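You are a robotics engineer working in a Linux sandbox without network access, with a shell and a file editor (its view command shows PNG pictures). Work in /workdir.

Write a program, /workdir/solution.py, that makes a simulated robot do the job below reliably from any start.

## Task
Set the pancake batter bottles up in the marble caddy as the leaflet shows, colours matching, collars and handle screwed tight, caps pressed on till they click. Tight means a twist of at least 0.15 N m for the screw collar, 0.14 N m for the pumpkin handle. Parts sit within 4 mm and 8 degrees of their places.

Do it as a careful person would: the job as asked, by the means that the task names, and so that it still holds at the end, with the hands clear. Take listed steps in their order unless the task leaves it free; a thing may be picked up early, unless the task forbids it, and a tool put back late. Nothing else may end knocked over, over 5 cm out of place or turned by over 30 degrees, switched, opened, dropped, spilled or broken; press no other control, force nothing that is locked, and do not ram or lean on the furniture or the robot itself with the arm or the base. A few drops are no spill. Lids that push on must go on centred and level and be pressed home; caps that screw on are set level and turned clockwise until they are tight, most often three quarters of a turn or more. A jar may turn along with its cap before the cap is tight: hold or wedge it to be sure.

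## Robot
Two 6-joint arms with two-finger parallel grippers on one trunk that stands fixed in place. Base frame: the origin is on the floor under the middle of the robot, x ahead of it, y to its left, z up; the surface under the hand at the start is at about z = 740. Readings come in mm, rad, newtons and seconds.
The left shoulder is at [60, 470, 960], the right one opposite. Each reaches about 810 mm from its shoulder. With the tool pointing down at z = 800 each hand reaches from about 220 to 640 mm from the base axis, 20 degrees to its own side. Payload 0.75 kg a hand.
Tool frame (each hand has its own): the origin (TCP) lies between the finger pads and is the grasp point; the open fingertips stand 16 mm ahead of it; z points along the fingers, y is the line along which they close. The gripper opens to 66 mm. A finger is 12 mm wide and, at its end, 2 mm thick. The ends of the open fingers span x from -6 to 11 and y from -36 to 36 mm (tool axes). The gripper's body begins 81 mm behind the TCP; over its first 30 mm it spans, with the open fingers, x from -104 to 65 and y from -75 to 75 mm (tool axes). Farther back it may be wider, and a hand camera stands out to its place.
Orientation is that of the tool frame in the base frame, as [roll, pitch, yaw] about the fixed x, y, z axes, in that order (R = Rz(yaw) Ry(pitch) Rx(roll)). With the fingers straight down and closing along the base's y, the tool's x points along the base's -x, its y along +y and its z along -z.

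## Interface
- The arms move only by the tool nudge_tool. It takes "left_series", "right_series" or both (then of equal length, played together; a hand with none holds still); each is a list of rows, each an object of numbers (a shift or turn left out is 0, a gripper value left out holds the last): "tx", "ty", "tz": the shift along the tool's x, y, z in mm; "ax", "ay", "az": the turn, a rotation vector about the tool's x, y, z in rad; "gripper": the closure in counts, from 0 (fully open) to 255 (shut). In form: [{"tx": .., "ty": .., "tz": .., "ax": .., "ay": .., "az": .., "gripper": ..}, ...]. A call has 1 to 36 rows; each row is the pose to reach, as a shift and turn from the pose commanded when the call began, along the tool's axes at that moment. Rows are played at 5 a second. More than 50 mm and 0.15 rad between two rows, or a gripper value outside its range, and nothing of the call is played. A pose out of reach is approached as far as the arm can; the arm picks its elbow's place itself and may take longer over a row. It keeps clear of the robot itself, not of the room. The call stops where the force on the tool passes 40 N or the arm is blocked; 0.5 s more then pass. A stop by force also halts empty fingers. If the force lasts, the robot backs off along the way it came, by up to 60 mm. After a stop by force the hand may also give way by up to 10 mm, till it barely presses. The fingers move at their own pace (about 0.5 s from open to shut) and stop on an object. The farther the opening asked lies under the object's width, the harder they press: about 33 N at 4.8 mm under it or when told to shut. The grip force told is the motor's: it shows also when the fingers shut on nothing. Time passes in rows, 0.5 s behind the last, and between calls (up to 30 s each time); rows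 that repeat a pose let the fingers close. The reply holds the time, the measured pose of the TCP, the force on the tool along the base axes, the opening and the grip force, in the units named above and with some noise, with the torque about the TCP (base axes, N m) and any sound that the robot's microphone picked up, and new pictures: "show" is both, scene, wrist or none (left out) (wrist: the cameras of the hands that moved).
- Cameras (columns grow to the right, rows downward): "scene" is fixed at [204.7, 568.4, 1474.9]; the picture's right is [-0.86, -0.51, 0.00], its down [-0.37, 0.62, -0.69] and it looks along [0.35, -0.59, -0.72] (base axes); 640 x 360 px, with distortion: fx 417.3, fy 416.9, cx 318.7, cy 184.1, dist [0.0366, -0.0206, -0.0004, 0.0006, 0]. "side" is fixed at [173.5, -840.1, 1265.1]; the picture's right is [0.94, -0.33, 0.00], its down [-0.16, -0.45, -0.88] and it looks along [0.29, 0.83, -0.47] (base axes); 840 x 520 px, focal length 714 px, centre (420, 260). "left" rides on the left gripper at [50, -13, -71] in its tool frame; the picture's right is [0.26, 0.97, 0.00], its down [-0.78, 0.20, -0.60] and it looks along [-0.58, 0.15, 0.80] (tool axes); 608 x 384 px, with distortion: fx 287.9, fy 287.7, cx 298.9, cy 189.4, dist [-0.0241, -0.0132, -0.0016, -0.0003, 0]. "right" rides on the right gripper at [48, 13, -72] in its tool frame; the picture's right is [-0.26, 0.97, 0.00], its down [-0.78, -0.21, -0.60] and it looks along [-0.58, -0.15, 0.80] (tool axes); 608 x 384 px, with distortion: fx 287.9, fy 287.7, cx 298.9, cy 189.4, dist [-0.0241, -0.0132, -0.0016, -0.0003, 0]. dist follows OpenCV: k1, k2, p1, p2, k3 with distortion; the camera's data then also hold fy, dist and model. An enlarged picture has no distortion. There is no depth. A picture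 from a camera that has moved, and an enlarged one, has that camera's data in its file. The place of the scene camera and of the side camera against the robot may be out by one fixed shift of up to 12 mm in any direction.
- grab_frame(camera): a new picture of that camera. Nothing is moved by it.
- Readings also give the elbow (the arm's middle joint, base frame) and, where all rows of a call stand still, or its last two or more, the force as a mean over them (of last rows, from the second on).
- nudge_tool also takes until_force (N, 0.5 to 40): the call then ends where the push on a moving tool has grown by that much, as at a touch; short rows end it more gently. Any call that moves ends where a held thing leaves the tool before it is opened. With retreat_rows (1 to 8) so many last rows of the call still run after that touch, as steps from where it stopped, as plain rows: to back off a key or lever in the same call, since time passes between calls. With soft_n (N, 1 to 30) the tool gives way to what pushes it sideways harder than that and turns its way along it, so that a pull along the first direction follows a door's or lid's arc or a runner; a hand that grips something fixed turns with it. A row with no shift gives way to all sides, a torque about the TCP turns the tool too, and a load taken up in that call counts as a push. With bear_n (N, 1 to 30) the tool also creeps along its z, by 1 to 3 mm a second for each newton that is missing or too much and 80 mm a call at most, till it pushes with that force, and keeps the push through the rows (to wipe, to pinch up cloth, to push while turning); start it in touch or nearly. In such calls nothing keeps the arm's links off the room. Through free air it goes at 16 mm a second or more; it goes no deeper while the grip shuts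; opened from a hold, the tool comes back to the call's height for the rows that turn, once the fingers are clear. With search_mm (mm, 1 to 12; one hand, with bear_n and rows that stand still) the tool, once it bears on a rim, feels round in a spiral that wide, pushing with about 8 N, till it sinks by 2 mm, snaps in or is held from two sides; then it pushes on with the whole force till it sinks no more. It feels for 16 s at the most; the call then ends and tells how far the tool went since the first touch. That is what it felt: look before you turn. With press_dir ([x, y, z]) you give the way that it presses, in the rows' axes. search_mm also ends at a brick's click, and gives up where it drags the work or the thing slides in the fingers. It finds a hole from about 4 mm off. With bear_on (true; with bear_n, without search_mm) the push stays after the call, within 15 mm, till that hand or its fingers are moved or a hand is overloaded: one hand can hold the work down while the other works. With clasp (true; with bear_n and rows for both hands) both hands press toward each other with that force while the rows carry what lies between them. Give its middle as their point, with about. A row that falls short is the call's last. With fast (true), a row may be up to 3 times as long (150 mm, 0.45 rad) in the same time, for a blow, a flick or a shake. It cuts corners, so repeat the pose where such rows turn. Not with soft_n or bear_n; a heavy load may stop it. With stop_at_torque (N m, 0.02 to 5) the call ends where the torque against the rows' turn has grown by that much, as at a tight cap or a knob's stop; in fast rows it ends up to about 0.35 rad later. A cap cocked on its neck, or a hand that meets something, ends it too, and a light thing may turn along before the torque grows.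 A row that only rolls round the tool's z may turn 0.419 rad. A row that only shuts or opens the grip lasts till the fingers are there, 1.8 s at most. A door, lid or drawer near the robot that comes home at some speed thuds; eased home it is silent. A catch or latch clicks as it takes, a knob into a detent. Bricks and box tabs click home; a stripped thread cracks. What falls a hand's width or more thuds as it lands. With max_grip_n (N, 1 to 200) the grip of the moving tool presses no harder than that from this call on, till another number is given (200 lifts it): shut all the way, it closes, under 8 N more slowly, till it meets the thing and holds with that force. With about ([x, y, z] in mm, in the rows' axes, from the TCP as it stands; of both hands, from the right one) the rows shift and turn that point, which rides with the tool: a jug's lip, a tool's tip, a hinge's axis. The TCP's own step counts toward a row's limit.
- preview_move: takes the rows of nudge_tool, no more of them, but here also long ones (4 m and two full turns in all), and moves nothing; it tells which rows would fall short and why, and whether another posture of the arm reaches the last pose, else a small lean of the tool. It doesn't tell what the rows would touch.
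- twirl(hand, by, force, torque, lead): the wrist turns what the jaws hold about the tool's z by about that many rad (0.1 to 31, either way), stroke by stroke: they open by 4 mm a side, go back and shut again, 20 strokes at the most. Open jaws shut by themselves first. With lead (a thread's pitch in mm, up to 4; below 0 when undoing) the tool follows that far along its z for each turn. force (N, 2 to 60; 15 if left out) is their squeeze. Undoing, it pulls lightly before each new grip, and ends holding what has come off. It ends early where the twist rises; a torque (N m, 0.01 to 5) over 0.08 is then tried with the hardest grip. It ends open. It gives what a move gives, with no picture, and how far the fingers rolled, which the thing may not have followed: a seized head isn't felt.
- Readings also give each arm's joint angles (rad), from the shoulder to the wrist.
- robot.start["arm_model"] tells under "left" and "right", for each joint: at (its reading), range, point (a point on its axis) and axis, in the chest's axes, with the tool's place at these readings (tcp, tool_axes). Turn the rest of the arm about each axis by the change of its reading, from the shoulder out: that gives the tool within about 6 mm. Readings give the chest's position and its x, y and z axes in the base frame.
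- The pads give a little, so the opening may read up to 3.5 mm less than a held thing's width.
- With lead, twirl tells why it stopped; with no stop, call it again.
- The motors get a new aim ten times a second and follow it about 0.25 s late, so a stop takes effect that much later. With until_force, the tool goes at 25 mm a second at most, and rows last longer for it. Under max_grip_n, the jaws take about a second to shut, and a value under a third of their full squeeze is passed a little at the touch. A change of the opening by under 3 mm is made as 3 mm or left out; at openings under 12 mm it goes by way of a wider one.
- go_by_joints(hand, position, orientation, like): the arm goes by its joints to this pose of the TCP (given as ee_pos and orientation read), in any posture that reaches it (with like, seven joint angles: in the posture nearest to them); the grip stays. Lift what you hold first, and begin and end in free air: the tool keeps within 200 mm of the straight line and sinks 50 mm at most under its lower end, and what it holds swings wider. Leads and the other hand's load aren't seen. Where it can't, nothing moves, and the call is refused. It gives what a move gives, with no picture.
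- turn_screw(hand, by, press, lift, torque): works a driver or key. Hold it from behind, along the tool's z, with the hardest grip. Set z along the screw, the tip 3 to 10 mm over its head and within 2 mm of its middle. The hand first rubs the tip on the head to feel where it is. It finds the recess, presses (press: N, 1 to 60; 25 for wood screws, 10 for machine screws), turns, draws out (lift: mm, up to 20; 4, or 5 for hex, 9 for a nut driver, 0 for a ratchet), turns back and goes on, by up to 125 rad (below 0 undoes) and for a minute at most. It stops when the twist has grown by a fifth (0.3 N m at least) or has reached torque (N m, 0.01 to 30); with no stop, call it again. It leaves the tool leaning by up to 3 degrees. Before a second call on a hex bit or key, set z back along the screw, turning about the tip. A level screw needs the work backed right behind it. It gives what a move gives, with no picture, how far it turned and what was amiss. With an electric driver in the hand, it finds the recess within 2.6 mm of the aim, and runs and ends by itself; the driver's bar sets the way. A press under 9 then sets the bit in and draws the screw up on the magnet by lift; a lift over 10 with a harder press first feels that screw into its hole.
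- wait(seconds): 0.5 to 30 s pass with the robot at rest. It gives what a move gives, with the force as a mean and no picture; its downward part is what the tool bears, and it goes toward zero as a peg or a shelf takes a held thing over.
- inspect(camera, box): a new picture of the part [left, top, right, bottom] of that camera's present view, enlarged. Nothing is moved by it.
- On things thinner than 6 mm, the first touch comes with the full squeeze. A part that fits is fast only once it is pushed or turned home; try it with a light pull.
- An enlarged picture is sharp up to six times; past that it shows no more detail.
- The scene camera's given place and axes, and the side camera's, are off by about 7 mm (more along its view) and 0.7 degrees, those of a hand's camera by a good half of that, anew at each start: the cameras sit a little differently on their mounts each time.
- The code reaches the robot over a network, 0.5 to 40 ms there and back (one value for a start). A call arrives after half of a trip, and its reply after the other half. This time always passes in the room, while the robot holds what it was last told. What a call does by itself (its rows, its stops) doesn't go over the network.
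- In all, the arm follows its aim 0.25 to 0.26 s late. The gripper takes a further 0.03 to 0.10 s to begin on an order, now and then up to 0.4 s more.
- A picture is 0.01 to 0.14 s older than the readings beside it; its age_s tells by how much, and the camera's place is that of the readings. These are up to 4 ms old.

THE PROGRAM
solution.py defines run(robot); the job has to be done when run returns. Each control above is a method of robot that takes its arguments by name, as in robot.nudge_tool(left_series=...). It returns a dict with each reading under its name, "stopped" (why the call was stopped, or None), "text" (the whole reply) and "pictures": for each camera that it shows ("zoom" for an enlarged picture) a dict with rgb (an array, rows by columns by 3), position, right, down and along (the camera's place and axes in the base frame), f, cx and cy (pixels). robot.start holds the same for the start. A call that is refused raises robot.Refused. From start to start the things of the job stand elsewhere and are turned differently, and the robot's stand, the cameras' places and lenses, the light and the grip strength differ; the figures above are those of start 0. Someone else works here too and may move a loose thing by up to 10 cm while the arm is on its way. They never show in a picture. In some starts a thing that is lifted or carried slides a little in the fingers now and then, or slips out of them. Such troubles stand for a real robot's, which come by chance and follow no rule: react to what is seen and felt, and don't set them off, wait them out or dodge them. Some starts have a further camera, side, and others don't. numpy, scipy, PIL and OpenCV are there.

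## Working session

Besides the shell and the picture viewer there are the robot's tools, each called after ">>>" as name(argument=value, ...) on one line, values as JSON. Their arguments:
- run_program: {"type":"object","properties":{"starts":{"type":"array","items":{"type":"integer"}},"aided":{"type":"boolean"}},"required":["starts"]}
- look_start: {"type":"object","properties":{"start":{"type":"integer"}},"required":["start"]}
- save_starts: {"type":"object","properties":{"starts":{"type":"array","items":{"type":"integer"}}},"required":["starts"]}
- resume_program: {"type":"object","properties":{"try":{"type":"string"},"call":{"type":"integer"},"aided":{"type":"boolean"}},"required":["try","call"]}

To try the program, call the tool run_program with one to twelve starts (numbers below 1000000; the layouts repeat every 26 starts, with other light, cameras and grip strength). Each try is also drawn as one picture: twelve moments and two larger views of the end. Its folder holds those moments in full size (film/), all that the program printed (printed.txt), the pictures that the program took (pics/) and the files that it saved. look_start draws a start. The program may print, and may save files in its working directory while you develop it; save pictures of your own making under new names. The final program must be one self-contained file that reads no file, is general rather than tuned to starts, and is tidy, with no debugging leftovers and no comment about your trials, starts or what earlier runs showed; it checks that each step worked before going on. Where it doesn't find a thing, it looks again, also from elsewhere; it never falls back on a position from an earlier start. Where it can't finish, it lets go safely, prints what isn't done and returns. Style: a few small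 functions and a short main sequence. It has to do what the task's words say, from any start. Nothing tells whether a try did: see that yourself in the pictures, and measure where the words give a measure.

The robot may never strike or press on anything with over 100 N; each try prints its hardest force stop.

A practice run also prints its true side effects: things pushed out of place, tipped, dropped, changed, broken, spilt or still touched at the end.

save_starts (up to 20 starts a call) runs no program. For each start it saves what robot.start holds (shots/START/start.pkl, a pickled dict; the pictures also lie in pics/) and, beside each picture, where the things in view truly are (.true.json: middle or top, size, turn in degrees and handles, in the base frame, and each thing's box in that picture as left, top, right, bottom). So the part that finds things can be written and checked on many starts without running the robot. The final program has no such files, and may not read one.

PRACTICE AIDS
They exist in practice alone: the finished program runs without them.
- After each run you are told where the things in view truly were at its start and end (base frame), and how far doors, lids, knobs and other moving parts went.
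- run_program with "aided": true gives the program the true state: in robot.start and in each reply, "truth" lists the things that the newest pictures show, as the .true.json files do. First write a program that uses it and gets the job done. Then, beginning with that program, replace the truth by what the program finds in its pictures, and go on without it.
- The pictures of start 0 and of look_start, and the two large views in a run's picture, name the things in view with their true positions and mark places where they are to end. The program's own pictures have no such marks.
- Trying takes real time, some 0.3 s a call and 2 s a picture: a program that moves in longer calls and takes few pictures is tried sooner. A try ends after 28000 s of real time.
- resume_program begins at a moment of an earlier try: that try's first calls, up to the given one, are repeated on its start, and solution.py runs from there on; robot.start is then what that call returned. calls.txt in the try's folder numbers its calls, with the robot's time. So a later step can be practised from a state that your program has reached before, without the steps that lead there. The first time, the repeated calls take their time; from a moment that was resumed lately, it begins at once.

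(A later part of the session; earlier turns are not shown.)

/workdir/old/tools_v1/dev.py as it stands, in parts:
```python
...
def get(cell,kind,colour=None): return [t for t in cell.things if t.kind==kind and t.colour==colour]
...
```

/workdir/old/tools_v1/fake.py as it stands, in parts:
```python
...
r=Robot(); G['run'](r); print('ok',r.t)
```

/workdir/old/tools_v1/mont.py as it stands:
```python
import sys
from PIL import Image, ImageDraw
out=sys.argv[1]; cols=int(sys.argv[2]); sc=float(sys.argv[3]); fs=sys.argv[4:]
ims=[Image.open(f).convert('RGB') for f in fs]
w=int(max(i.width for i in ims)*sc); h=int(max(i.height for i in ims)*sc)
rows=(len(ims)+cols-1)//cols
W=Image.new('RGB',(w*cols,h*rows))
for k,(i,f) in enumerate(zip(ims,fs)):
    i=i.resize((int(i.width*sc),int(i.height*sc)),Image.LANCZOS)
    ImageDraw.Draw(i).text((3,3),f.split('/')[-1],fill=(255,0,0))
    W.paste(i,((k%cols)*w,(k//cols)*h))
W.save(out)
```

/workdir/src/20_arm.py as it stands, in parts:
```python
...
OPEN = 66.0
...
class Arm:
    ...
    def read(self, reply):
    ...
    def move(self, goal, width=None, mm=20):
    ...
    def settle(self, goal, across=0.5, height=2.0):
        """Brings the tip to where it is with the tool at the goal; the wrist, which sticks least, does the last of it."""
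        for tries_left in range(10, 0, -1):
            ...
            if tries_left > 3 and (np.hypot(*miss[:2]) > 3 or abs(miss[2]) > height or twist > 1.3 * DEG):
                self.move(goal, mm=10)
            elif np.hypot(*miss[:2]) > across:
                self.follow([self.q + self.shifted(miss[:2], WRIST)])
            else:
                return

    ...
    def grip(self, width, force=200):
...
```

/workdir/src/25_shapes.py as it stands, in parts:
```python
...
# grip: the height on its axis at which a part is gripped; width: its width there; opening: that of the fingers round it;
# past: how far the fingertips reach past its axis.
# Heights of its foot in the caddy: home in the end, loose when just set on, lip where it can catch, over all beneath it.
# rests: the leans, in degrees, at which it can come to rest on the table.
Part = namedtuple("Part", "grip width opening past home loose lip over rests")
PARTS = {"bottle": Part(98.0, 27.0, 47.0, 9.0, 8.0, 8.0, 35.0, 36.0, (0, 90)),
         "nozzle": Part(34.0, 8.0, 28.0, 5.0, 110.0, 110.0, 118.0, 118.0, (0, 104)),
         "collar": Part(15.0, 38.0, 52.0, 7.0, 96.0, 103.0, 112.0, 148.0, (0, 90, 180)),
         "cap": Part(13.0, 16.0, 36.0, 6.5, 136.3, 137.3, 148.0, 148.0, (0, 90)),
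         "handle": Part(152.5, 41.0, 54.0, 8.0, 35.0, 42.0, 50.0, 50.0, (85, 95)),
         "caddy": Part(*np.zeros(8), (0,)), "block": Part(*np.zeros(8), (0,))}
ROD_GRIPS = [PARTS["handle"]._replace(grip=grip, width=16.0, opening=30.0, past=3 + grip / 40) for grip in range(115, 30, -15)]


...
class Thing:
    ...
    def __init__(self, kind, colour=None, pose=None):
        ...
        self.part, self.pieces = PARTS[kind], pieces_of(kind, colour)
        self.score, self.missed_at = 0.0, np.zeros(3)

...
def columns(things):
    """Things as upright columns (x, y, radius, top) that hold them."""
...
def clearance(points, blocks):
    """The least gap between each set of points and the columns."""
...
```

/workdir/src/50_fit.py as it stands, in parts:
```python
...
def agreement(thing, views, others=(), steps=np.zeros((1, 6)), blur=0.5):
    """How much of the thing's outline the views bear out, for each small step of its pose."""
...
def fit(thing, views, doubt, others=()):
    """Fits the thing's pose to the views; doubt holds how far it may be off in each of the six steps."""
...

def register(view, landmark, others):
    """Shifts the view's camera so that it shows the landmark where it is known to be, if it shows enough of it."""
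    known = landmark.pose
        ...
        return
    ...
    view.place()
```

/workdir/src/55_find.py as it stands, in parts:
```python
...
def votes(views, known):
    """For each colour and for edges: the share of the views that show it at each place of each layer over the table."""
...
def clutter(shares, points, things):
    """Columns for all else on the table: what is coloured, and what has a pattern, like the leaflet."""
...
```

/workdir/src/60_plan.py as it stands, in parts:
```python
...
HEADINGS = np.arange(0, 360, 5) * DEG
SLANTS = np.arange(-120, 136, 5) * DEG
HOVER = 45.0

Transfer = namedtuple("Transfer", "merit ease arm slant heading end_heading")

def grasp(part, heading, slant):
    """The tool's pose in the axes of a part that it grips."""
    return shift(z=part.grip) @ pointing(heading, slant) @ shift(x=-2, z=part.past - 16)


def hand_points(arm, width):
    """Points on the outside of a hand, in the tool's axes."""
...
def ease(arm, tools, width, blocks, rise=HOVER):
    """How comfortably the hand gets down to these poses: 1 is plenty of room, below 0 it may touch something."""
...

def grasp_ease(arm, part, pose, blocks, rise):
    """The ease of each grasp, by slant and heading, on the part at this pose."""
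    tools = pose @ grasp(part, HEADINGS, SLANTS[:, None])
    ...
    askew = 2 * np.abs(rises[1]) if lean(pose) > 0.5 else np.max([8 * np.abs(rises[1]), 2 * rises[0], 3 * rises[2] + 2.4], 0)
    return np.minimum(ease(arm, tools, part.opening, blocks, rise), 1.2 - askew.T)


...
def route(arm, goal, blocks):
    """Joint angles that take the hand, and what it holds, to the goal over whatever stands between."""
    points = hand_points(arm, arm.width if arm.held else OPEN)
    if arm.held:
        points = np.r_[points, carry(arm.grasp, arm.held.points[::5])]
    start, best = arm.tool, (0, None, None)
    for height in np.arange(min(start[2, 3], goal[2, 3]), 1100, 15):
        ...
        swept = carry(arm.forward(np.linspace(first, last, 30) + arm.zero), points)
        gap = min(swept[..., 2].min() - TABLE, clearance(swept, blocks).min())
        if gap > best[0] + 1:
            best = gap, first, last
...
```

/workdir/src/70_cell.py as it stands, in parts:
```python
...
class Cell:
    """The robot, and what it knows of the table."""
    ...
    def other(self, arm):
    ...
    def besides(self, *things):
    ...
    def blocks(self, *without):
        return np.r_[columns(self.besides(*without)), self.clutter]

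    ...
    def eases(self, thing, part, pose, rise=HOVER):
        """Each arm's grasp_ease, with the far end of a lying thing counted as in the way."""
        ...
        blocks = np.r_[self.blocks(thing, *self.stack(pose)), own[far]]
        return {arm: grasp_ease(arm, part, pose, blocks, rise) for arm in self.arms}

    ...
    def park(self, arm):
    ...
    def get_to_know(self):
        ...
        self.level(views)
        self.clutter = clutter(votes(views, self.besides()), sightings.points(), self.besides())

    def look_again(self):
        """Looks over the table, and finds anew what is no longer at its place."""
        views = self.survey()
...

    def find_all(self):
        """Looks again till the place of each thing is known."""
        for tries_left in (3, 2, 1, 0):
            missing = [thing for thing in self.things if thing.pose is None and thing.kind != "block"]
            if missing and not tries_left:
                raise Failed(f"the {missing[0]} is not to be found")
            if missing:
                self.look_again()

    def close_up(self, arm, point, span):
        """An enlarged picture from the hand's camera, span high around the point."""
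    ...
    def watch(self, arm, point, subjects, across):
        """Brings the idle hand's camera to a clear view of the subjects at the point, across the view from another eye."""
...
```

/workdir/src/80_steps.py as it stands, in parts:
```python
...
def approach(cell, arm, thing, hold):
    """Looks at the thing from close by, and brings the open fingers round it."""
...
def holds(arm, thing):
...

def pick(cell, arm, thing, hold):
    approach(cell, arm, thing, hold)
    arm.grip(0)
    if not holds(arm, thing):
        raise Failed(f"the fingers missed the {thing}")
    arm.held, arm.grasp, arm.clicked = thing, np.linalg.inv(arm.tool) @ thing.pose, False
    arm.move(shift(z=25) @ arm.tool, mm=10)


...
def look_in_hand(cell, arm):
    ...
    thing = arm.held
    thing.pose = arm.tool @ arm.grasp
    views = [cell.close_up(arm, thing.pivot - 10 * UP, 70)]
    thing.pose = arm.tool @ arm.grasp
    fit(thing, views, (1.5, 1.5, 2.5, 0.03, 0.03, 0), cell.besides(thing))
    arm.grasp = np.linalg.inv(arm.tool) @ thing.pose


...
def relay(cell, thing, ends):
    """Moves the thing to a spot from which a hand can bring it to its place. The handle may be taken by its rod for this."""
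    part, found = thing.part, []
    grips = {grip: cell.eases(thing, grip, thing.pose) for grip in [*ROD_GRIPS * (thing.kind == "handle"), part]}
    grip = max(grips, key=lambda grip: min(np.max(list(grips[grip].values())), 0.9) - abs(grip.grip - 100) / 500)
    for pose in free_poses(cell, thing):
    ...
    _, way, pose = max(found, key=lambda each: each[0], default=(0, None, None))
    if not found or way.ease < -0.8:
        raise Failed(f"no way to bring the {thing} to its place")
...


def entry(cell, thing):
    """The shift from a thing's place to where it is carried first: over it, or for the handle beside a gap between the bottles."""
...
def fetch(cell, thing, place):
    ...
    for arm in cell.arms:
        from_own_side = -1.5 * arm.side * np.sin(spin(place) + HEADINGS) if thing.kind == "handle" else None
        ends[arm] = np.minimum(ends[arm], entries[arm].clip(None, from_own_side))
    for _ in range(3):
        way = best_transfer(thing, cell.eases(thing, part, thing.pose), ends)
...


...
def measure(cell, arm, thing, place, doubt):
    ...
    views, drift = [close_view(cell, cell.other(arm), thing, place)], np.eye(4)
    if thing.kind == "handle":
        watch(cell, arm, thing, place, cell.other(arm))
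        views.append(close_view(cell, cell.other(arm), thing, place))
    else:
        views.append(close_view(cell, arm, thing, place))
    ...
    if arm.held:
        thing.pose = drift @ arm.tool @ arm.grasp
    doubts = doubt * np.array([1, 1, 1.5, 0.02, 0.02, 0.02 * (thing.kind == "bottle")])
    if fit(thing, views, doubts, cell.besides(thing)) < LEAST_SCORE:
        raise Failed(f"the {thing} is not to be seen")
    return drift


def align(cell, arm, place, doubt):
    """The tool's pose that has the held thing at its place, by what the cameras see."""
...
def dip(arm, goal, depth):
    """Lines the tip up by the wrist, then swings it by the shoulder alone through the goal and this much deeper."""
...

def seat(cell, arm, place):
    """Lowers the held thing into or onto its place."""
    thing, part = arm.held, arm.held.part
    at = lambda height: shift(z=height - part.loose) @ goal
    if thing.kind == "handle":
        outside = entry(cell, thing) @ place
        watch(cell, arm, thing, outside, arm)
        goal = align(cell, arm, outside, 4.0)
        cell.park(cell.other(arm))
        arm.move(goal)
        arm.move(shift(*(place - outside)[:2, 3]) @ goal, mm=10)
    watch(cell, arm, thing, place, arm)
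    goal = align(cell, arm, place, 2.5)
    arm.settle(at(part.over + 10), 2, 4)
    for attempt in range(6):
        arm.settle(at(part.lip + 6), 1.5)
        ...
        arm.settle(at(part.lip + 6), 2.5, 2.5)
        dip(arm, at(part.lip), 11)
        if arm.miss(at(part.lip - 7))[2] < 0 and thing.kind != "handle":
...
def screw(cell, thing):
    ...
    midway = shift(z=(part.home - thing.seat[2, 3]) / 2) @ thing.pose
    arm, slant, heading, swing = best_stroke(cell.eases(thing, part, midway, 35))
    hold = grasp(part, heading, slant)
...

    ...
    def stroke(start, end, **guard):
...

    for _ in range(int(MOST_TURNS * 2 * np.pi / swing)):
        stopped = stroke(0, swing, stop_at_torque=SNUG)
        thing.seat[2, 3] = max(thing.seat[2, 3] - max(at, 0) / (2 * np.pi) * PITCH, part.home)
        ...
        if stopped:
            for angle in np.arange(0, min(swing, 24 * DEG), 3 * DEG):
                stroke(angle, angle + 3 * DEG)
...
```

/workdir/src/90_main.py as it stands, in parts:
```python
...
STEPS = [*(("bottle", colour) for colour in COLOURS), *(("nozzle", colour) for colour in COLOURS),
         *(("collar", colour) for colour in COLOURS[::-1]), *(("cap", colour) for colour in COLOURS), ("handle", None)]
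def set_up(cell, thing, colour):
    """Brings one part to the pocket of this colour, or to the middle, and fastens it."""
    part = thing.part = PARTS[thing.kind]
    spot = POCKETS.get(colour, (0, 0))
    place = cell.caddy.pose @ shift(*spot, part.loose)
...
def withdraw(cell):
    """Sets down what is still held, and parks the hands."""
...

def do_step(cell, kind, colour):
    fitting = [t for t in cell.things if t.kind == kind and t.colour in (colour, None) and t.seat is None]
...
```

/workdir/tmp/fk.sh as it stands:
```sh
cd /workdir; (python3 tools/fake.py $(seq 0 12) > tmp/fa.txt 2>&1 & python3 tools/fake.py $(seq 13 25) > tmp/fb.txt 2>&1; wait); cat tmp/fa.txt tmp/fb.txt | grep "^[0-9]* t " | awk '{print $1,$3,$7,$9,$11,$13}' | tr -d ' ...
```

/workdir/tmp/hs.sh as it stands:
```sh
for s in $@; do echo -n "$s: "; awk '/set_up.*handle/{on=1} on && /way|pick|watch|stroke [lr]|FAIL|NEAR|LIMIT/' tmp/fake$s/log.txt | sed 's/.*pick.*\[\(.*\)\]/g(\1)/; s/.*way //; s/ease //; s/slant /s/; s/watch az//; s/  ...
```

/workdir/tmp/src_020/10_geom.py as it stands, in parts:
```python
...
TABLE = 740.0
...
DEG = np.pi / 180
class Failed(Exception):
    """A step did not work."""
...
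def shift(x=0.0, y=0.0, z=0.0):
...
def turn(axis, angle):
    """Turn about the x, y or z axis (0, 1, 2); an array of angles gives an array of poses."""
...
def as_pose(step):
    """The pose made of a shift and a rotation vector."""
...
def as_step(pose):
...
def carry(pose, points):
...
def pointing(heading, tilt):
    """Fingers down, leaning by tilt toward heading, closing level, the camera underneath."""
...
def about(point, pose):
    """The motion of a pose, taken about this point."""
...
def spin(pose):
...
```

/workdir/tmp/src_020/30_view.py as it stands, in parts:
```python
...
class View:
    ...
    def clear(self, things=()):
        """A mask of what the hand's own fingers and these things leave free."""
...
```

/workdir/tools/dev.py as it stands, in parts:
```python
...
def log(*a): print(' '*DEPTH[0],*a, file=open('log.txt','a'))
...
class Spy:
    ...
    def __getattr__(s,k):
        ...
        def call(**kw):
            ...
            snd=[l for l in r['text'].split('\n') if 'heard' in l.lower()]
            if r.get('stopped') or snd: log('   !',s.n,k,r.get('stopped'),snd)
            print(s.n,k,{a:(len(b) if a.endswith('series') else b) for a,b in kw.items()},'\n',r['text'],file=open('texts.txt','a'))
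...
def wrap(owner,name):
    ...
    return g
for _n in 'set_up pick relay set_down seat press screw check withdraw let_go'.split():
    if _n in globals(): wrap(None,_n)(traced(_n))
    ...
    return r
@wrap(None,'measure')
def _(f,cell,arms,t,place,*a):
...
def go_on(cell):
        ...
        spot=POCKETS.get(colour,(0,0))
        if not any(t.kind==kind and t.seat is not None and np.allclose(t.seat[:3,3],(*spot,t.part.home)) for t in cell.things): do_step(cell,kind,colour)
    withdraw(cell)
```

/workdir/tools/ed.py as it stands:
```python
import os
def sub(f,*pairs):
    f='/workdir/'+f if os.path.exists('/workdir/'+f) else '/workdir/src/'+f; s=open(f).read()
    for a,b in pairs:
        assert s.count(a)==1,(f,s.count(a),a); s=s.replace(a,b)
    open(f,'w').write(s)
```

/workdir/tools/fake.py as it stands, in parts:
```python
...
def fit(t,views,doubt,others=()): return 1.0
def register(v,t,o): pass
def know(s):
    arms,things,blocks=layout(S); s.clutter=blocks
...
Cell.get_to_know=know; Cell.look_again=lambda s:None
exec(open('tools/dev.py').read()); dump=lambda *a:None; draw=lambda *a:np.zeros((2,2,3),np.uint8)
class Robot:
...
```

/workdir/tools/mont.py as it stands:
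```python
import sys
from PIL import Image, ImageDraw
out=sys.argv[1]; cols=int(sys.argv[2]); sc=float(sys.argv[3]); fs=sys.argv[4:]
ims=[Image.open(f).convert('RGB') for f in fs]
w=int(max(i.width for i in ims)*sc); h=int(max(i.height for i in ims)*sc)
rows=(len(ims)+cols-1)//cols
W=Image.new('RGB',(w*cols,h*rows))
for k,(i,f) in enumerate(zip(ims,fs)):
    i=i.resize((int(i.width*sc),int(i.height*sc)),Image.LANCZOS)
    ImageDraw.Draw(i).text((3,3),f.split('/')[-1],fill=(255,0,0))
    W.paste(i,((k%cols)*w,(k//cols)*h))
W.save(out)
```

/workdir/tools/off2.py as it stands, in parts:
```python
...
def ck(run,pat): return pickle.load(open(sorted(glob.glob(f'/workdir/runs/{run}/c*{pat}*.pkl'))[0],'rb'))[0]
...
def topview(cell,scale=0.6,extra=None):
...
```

```bash
cd /workdir && cp -r src tmp/src_021 && rm -f tmp/only && cat > tmp/e1.py <<'E'
exec(open('tools/ed.py').read())
sub('25_shapes.py',
('''# past: how far the fingertips reach past its axis.
''','''# past: how far the fingertips reach past its axis; skew: how far the line of closing is turned toward its axis.
'''),
('"grip width opening past home loose lip over rests")','"grip width opening past home loose lip over rests skew", defaults=[0.0])'),
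('35.0, 42.0, 50.0, 50.0, (85, 95))','36.0, 40.5, 50.0, 50.0, (85, 95))'),
('''ROD_GRIPS = [PARTS["handle"]._replace(grip=grip, width=16.0, opening=30.0, past=3 + grip / 40) for grip in range(115, 30, -15)]
''','''SPARE_GRIPS = {"handle": [*(dict(grip=grip, width=16.0, opening=30.0, past=3 + grip / 40) for grip in range(115, 30, -15)),
                          *(dict(width=39.5, opening=52.0, past=6.0, skew=skew * DEG) for skew in (-35, 35))]}
'''),
('self.score, self.missed_at = 0.0, np.zeros(3)','self.score, self.missed_at, self.failed_grasps = 0.0, np.zeros(3), []'))
sub('20_arm.py',
('''                self.move(goal, mm=10)
''','''                self.move(goal, mm=10)
                if np.linalg.norm(self.force) > 20:
                    raise Failed(f"the {self.name} hand has met something")
'''))
sub('50_fit.py',
('''def register(view, landmark, others):''','''def swing(thing, views, axis, others):
    """Turns a held thing about the line of closing, as it may have swung in the fingers, to agree best with the views."""
    draws = np.random.default_rng(0).normal(size=(60, 6)) * (2, 2, 2, 0.01, 0.01, 0.01)
    tried, pose, pivot = [], thing.pose, thing.pivot
    for angle in np.arange(-40, 41, 1.5) * DEG:
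        thing.pose = about(pivot, as_pose(np.r_[0, 0, 0, angle * axis])) @ pose
        tried.append((agreement(thing, views, others, draws, 1.0).max() - 0.1 * abs(angle), thing.pose))
    thing.pose = max(tried, key=lambda pair: pair[0])[1]


def register(view, landmark, others):'''))
sub('60_plan.py',
('''HOVER = 45.0
''','''HOVER = 45.0
TRUNK = np.array([(118.0, y, 70.0, 848.0) for y in range(-640, 641, 40)])
'''),
('shift(z=part.grip) @ pointing(heading, slant) @ shift','shift(z=part.grip) @ turn(2, heading) @ turn(0, part.skew) @ pointing(0, slant) @ shift'),
('def grasp_ease(arm, part, pose, blocks, rise):\n    """The ease of each grasp, by slant and heading, on the part at this pose."""',
 'def grasp_ease(arm, part, pose, blocks, rise, failed):\n    """The ease of each grasp, by slant and heading, on the part at this pose; those like a failed one come last."""'),
('''    return np.minimum(ease(arm, tools, part.opening, blocks, rise), 1.2 - askew.T)
''','''    table = np.minimum(ease(arm, tools, part.opening, blocks, rise), 1.2 - askew.T)
    for tool in failed:
        table = np.where(np.linalg.norm((tools - tool) * (1, 1, 1, 0.01), axis=(2, 3)) < 0.5, table.clip(None, 0.16), table)
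    return table
'''),
('''        gap = min(swept[..., 2].min() - TABLE, clearance(swept, blocks).min())
''','''        swept[..., 2] -= droop
        gap = min(swept[..., 2].min() - TABLE, clearance(swept, blocks).min())
'''),
('''    points = hand_points(arm, arm.width if arm.held else OPEN)
    if arm.held:
        points = np.r_[points, carry(arm.grasp, arm.held.points[::5])]
''','''    points, droop = hand_points(arm, arm.width if arm.held else OPEN), 0
    if arm.held:
        load = carry(arm.grasp, arm.held.points[::5])
        points, droop = np.r_[points, load], np.r_[0 * points[:, 0], 0.2 * np.linalg.norm(load, axis=1) * (arm.held.kind == "handle")]
'''))
sub('70_cell.py',
('np.r_[columns(self.besides(*without)), self.clutter]','np.r_[columns(self.besides(*without)), self.clutter, TRUNK]'),
('grasp_ease(arm, part, pose, blocks, rise) for','grasp_ease(arm, part, pose, blocks, rise, thing.failed_grasps) for'),
('''        self.clutter = clutter(votes(views, self.besides()), sightings.points(), self.besides())
''','''        self.clutter = clutter(votes(views, self.besides()), sightings.points(), self.besides())
        if any(thing.pose is None for thing in self.things if thing.kind != "block"):
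            self.look_again()
'''),
('''    def find_all(self):
        """Looks again till the place of each thing is known."""
        for tries_left in (3, 2, 1, 0):
            missing = [thing for thing in self.things if thing.pose is None and thing.kind != "block"]
            if missing and not tries_left:
                raise Failed(f"the {missing[0]} is not to be found")
            if missing:
                self.look_again()

''',''))
sub('80_steps.py',
('''def pick(cell, arm, thing, hold):
    approach(cell, arm, thing, hold)
    arm.grip(0)
    if not holds(arm, thing):
        raise Failed(f"the fingers missed the {thing}")
''','''def pick(cell, arm, thing, hold):
    thing.failed_grasps.append(thing.pose @ hold)
    approach(cell, arm, thing, hold)
    arm.grip(0)
    if not holds(arm, thing):
        raise Failed(f"the fingers missed the {thing}")
    thing.failed_grasps.clear()
'''),
('''    thing.pose = arm.tool @ arm.grasp
    fit(thing, views, (1.5''','''    thing.pose = arm.tool @ arm.grasp
    if thing.kind == "handle":
        swing(thing, views, arm.tool[:3, 1], cell.besides(thing))
    fit(thing, views, (1.5'''),
('''The handle may be taken by its rod for this."""
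    part, found = thing.part, []
    grips = {grip: cell.eases(thing, grip, thing.pose) for grip in [*ROD_GRIPS * (thing.kind == "handle"), part]}
''','''Any grip will do for this."""
    part, found = thing.part, []
    grips = [part, *(part._replace(**change) for change in SPARE_GRIPS.get(thing.kind, ()))]
    grips = {grip: cell.eases(thing, grip, thing.pose) for grip in grips}
'''),
('way.ease < -0.8','way.ease < -0.15'),
('''        from_own_side = -1.5 * arm.side * np.sin(spin(place) + HEADINGS) if thing.kind == "handle" else None
        ends[arm] = np.minimum(ends[arm], entries[arm].clip(None, from_own_side))
''','''        ends[arm] = np.minimum(ends[arm], entries[arm])
        if thing.kind == "handle":
            drooped, from_own_side = np.roll(ends[arm], 1, axis=0), -1.5 * arm.side * np.sin(spin(place) + HEADINGS)
            ends[arm] = np.minimum(ends[arm], drooped).clip(None, from_own_side)
'''),
('''        thing.pose = drift @ arm.tool @ arm.grasp
''','''        thing.pose = drift @ arm.tool @ arm.grasp
        if thing.kind == "handle":
            swing(thing, views, arm.tool[:3, 1], cell.besides(thing))
'''),
('''def seat(cell, arm, place):
    """Lowers the held thing into or onto its place."""
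    thing, part = arm.held, arm.held.part
    at = lambda height: shift(z=height - part.loose) @ goal
    if thing.kind == "handle":
        outside = entry(cell, thing) @ place
        watch(cell, arm, thing, outside, arm)
        goal = align(cell, arm, outside, 4.0)
        cell.park(cell.other(arm))
        arm.move(goal)
        arm.move(shift(*(place - outside)[:2, 3]) @ goal, mm=10)
''','''def lead_in(cell, arm, place):
    """Sees how the handle hangs, and leads it in between the bottles; gives its place, turned to suit the arm."""
    thing, outside, turns = arm.held, entry(cell, arm.held), np.arange(-90, 91, 5) * DEG
    watch(cell, arm, thing, outside @ place, arm)
    align(cell, arm, outside @ place, 2.5)
    cell.park(cell.other(arm))
    tools = place @ turn(2, turns) @ np.linalg.inv(arm.grasp)
    room = np.min([ease(arm, at @ tools, thing.part.opening, cell.blocks(thing), 35) for at in (outside, shift())], 0)
    best = np.argmax(np.minimum(room, 0.5) - 0.3 * np.abs(turns))
    if room[best] < 0:
        raise Failed(f"the {thing} has swung too far in the fingers")
    arm.move(outside @ tools[best])
    arm.move(shift(z=outside[2, 3]) @ tools[best], mm=10)
    return place @ turn(2, turns[best])


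def seat(cell, arm, place):
    """Lowers the held thing into or onto its place."""
    thing, part = arm.held, arm.held.part
    at = lambda height: shift(z=height - part.loose) @ goal
'''),
('for attempt in range(6):','for attempt in range(10):'),
('dip(arm, at(part.lip), 11)','dip(arm, at(part.lip), 9 if thing.kind == "handle" else 11)'),
('arm, slant, heading, swing = best_stroke','arm, slant, heading, reach = best_stroke'),
('2 * np.pi / swing','2 * np.pi / reach'),('stroke(0, swing,','stroke(0, reach,'),('min(swing, 24','min(reach, 24'))
s=open('src/90_main.py').read()
s=s.replace('''        seat(cell, arm, place)
''','''        if thing.kind == "handle":
            place = lead_in(cell, arm, place)
        seat(cell, arm, place)
''')
s=s.replace('''    part = thing.part = PARTS[thing.kind]
''','''    for needed in (cell.caddy, thing):
        if needed.pose is None:
            raise Failed(f"the {needed} is not to be found")
    part = thing.part = PARTS[thing.kind]
''')
s=s[:s.index('def do_step')]+'''def persist(*steps):
    """Tries the steps in turn till one of them works."""
    for step in steps:
        try:
            return step()
        except Failed as trouble:
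            print(f"Trouble: {trouble}.")
    raise Failed("too many troubles")


def do_step(cell, kind, colour):
    fitting = [t for t in cell.things if t.kind == kind and t.colour in (colour, None) and t.seat is None]

    def attempt():
        set_up(cell, max(fitting, key=lambda thing: thing.score), colour)

    def anew():
        withdraw(cell)
        cell.look_again()
        attempt()

    persist(attempt, *[anew] * 5)


def run(robot):
    cell, to_do = Cell(robot), list(STEPS)
    try:
        persist(*[cell.get_to_know] * 3)
        while to_do:
            do_step(cell, *to_do[0])
            del to_do[0]
    except Failed:
        print("Not done:", ", ".join(f"{colour or 'pumpkin'} {kind}" for kind, colour in to_do))
    try:
        persist(*[lambda: withdraw(cell)] * 3)
    except Failed:
        for arm in cell.arms:
            arm.grip(OPEN)
        print("The hands are not clear.")
'''
open('src/90_main.py','w').write(s)
E
python3 tmp/e1.py; grep -n "nudge_tool\|robot.wait\|robot.inspect" src/*.py | cut -c1-150
```

```text
src/20_arm.py:111:            reply = self.robot.nudge_tool(**{self.name + "_series": self.rows(aims[i:i + 36], width)}, **options)
src/70_cell.py:62:            reply = self.robot.nudge_tool(**{arm.name + "_series": arm.rows(a) for arm, a in zip(self.arms, aims)}, show="wrist")
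src/70_cell.py:121:        reply, picture = self.robot.wait(seconds=0.5), self.robot.start["pictures"][arm.name]
src/70_cell.py:128:        zoom = self.robot.inspect(camera=arm.name, box=np.r_[middle - half, middle + half].round().astype(int).tolist())
```

```bash
cd /workdir && cat > tmp/e2.py <<'E'
exec(open('tools/ed.py').read())
s=open('src/90_main.py').read()
s=s[:s.index('def persist')]+'''def persist(cell, *steps):
    """Tries the steps in turn till one of them works, and tells whether one did."""
    for step in steps:
        try:
            step(cell)
            return True
        except (Failed, cell.robot.Refused, ValueError) as trouble:
            print(f"Trouble: {trouble}.")
    return False


def do_step(cell, kind, colour):
    fitting = [t for t in cell.things if t.kind == kind and t.colour in (colour, None) and t.seat is None]

    def attempt(cell):
        set_up(cell, max(fitting, key=lambda thing: thing.score), colour)

    def start_anew(cell):
        withdraw(cell)
        cell.look_again()
        attempt(cell)

    return persist(cell, attempt, *[start_anew] * 5)


def run(robot):
    cell, to_do = Cell(robot), list(STEPS)
    if persist(cell, *[Cell.get_to_know] * 3):
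        while to_do and do_step(cell, *to_do[0]):
            del to_do[0]
    if not persist(cell, *[withdraw] * 3):
        for arm in cell.arms:
            arm.grip(OPEN)
        print("The hands are not clear.")
    for kind, colour in to_do:
        print(f"Not done: the {colour or 'pumpkin'} {kind}.")
'''
open('src/90_main.py','w').write(s)
sub('tools/dev.py',("'set_up pick relay set_down seat","'set_up pick relay set_down lead_in seat"),
("@wrap(None,'measure')","""@wrap(None,'swing')
def _(f,t,v,axis,o):
    P=t.pose; f(t,v,axis,o); log('swing',round(np.degrees(as_step(t.pose@np.linalg.inv(P))[3:]@axis),1))
@wrap(None,'measure')"""),
("""for t in cell.things): do_step(cell,kind,colour)""","""for t in cell.things) and not do_step(cell,kind,colour): break"""),
("            if r.get('stopped') or snd:","            if 'out of reach' in r['text']: log('   ! reach',s.n,re.findall('out of reach.*',r['text'])[0][45:130])\n            if r.get('stopped') or snd:"))
sub('tools/fake.py',("def register(v,t,o): pass","def register(v,t,o): pass\ndef swing(t,v,a,o): pass"))
E
python3 tmp/e2.py; tools/build.sh tools/dev.py; time bash tmp/fk.sh; bash tmp/hs.sh $(seq 0 25)
```

```text
0 805 1 0 0 0|1 858 2 0 0 0|2 809 1 0 0 0|3 917 5 0 0 0|4 791 0 0 0 0|5 73 6 6 0 0|6 784 1 0 0 0|7 767 0 0 0 0|8 804 1 0 0 0|9 839 2 0 0 0|10 786 0 0 0 0|11 796 1 0 0 0|12 782 0 0 0 0|13 897 2 0 0 0|14 780 1 0 0 0|15 430 6 6 0 0|16 865 2 0 0 0|17 772 0 0 0 0|18 799 1 0 0 0|19 797 1 0 0 0|20 817 1 0 0 0|21 789 0 0 0 0|22 838 2 0 2 0|23 791 0 0 0 0|24 835 2 0 0 0|25 757 0 0 0 0|
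      6 tmp/fake15/log.txt:   FAILED Failed('no way to bring the purple collar to its place')
      6 tmp/fake5/log.txt:   FAILED Failed('no way to bring the green bottle to its place')
0: g(-10. 0. 95.)[left 1.09 s-105 h 180>180]g( -4. 0. 160.)[left 0.92 s45 h 0>285] -116/18  -171/18  -171/18  -86/18  -171/18  169/18  -166/18  stroke right 40.0 [150. 70.] 171/18  -174/18 
1: g(-11. -2. 53.)[left 0.41 s110 h 10>10]g( -4. 0. 160.)[left 0.92 s45 h 0>255] -151/18  -76/18  -176/18  -86/18  -176/18  -86/18  -171/19  stroke left 20.0 [100. 70.] -171/18  -161/18 
2: g(-10. 1. 102.)[left 1.03 s90 h 355>0]g( -4. 0. 160.)[right 0.92 s45 h 355>65] 111/18  166/18  171/18  176/28  166/18  -174/18  161/18  stroke right 30.0 [360. 70.] 171/18  -179/18 
3: g( -9. 0. 105.)[left 1.05 s70 h 0>0]g( -4. 0. 160.)[left 0.92 s45 h 0>280] -111/18  -171/18  -171/18  -162/38  179/18  -162/38  179/18  stroke left 35.0 [75. 70.] -171/18  -161/18 
4: g( -4. -0. 160.)[left 0.92 s45 h 5>285] -116/18  -171/18  -171/18  -86/18  -171/18  -86/18  -171/18  stroke right 40.0 [155. 70.] 171/18  -174/18 
5: 
6: g(-10. 0. 102.)[left 1.08 s90 h 0>0]g( -4. 0. 160.)[left 0.92 s45 h 0>285] -116/18  -171/18  -171/18  -86/18  -171/18  -86/18  -166/18  stroke right 40.0 [150. 70.] 171/18  -174/18 
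7: g( -4. -1. 160.)[right 0.82 s45 h 10>40] 86/18  121/18  81/18  82/37  81/18  82/37  81/18  stroke left 35.0 [315. 70.] -81/18  -81/28 
8: g( -7. -7. 150.)[left 0.32 s-95 h 215>185]g( -4. -2. 160.)[left 0.92 s45 h 30>285] -116/18  -171/18  -171/18  -86/18  -171/18  169/18  -166/18  stroke right 40.0 [180. 70.] 171/18  -174/18 
9: g(-11. 0. 101.)[left 1.06 s95 h 0>0]g( -4. 0. 160.)[left 0.92 s45 h 0>255] -151/18  -76/18  -176/18  -86/18  -176/18  -86/18  -171/19  stroke left 20.0 [100. 70.] -171/19  -161/28 
10: g( -4. 0. 160.)[left 0.92 s45 h 355>285] -116/18  -171/18  -171/18  -86/18  -171/18  169/18  -166/18  stroke right 40.0 [145. 70.] 171/18  -174/18 
11: g( -6. 0. 158.)[left 0.30 s60 h 0>320] -96/18  -151/18  -171/18  -176/18  -161/18  -176/18  -161/18  stroke right 40.0 [110. 70.] 171/18  -174/18 
12: g( -4. -1. 160.)[left 0.68 s45 h 15>270] -151/18  -86/18  -171/18  -86/18  -171/18  -86/18  -171/18  stroke left 35.0 [90. 70.] -81/18  -81/28 
13: g( -5. -1. 159.)[left 0.45 s55 h 15>250] -161/18  -91/18  -176/18  -86/18  -171/19  -86/19  -171/19  stroke left 20.0 [120. 70.] -171/19  -161/18 
14: g( -7. 0. 156.)[left 0.48 s-50 h 180>180]g( -4. -0. 160.)[right 0.92 s45 h 5>65] 111/18  166/18  171/18  176/28  166/18  -174/18  161/18  stroke right 30.0 [370. 70.] 171/18  176/28 
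15: 
16: g(-10. 0. 96.)[left 1.08 s-100 h 180>180]g( -4. 0. 160.)[left 0.92 s45 h 0>260] -146/18  -76/18  -176/18  -86/18  -176/18  -172/38  179/19  stroke left 20.0 [95. 70.] -171/18  -161/28 
17: g( -5. 1. 159.)[left 0.52 s55 h 345>270] -151/18  -86/18  -171/18  -86/18  -171/18  -86/18  -171/18  stroke right 40.0 [150. 70.] 171/18  -174/18 
18: g( -5. 0. 159.)[left 0.65 s50 h 0>275] -116/18  -176/18  -171/18  -86/18  -171/18  -86/18  -171/18  stroke right 40.0 [160. 70.] 171/18  -174/18 
19: g(-10. 0. 95.)[left 1.09 s-105 h 180>180]g( -4. 0. 160.)[left 0.92 s45 h 0>285] -116/18  -171/18  -171/18  -86/18  -171/18  -86/18  -171/18  stroke right 40.0 [150. 70.] 171/18  -174/18 
20: g(-10. 3. 50.)[left 0.38 s-105 h 165>180]g( -4. 1. 160.)[left 0.92 s45 h 345>285] -116/18  -171/18  -171/18  -86/18  -171/18  -86/18  -171/18  stroke right 40.0 [135. 70.] 171/18  -174/18 
21: g( -4. 0. 160.)[left 0.92 s45 h 0>270] -151/18  -81/18  -171/18  -86/18  -171/18  -86/18  -171/18  stroke left 35.0 [75. 70.] -81/18  -81/28 
22: g( -7. -3. 108.)[left 0.36 s55 h 25>0]g( -4. -2. 160.)[left 0.92 s45 h 25>260] -146/18  -76/18  -176/18  -86/18  -171/18  -86/18  -171/18  stroke left 20.0 [120. 70.] -171/18  -161/18 
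23: g( -4. 0. 160.)[left 0.92 s45 h 355>285] -116/18  -171/18  -171/18  -86/18  -171/18  -86/18  -171/18  stroke right 40.0 [145. 70.] 171/18  -174/18 
24: g( -5. 5. 160.)[left 0.25 s40 h 5>10]g( -4. 0. 160.)[left 0.92 s45 h 355>255] -151/18  -76/18  -176/18  -86/18  -176/19  -172/38  179/19  stroke left 20.0 [95. 70.] -171/19  -161/18 
25: g( -6. 2. 158.)[left 0.30 s60 h 340>265] -151/18  -81/18  -176/18  173/38  -166/18  -86/18  -171/18  stroke right 40.0 [150. 70.] 171/18  -174/18 
real	8m9.564s
user	13m59.886s
sys	0m5.393s
```

```bash
cd /workdir && cat > tmp/t5.py <<'E'
exec(open('/workdir/tools/off2.py').read())
def fix(c):
    for t in c.things: t.part=PARTS[t.kind]; t.failed_grasps=[]
    return c
for run,pat,kind,col in(('020_start5','bottle_green','bottle','green'),('021_start15','handle','collar','purple')):
    c=fix(ck(run,pat)); t=[t for t in c.things if (t.kind,t.colour)==(kind,col)][0]
    if kind=='collar':
        for o in c.things:
            if o.kind in('bottle','nozzle'): o.pose=None
    e=c.eases(t,t.part,t.pose); print(run,t.pose[:3,3],[(a.name,e[a].max().round(2),np.degrees(SLANTS[e[a].max(1).argmax()]),np.degrees(HEADINGS[e[a].max(0).argmax()]+spin(t.pose))) for a in e])
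    cv2.imwrite(f'tmp/top{kind}.png',topview(c,0.5))
E
python3 tmp/t5.py; grep -A8 "set_up.*green bottle" runs/020_start5/log.txt | cut -c1-150 | head -12;  grep -A3 "green bottle" tmp/fake5/log.txt | head; python3 tools/mont.py tmp/m.png 1 1 tmp/topbottle.png tmp/topcollar.png
```

```text
020_start5 [756.34 281.8  739.8 ] [('left', np.float64(0.73), np.float64(50.0), np.float64(358.52774699413675)), ('right', np.float64(-9.0), np.float64(-119.99999999999999), np.float64(8.527746994136733))]
021_start15 [ 712.8 -358.4  740. ] [('left', np.float64(-9.0), np.float64(-119.99999999999999), np.float64(1.4126946602918408e-08)), ('right', np.float64(0.83), np.float64(35.0), np.float64(10.000000014126947))]
 set_up #61 t155 green bottle green
  pick #61 t155 left green bottle [ -4.   1. 104.]
   fit green bottle 0.69 pivot [ 1.78 -0.17 -0.77] turn [-0.   -0.   -1.17]  v0064_bottle
   settle 0 [ 0.09 -0.84  2.74] [-0.2 -0.2  0.2]
   settle 4 [ 0.01 -0.93  1.22] [ 0.1 -0.5 -0.2]
     grip [754.1 281.4 844. ] F [-1.9  0.1  2.7] T [ 0.   -0.03  0.01] 0.00 w 25.7 33.0
  way [left ease 0.79 slant 50 h 345>345]
  seat #73 t173 left [507.  35. 748.]
   watch az -80 el 19 far 206
 green bottle [758. 290. 740.] lean 0 score 1.00
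 orange bottle [472. 301. 740.] lean 0 score 1.00
 purple collar [380. 136. 740.] lean 0 score 1.00
 green collar [ 363. -115.  740.] lean 0 score 1.00
--
 set_up #51 t60 green bottle green
  relay #51 t60 green bottle
   FAILED Failed('no way to bring the green bottle to its place')
 withdraw #51 t60
 look_again #54 t65
```

```bash
cd /workdir && ls tmp/only tmp/resume_from 2>&1
```

```text
ls: cannot access 'tmp/only': No such file or directory
ls: cannot access 'tmp/resume_from': No such file or directory
```

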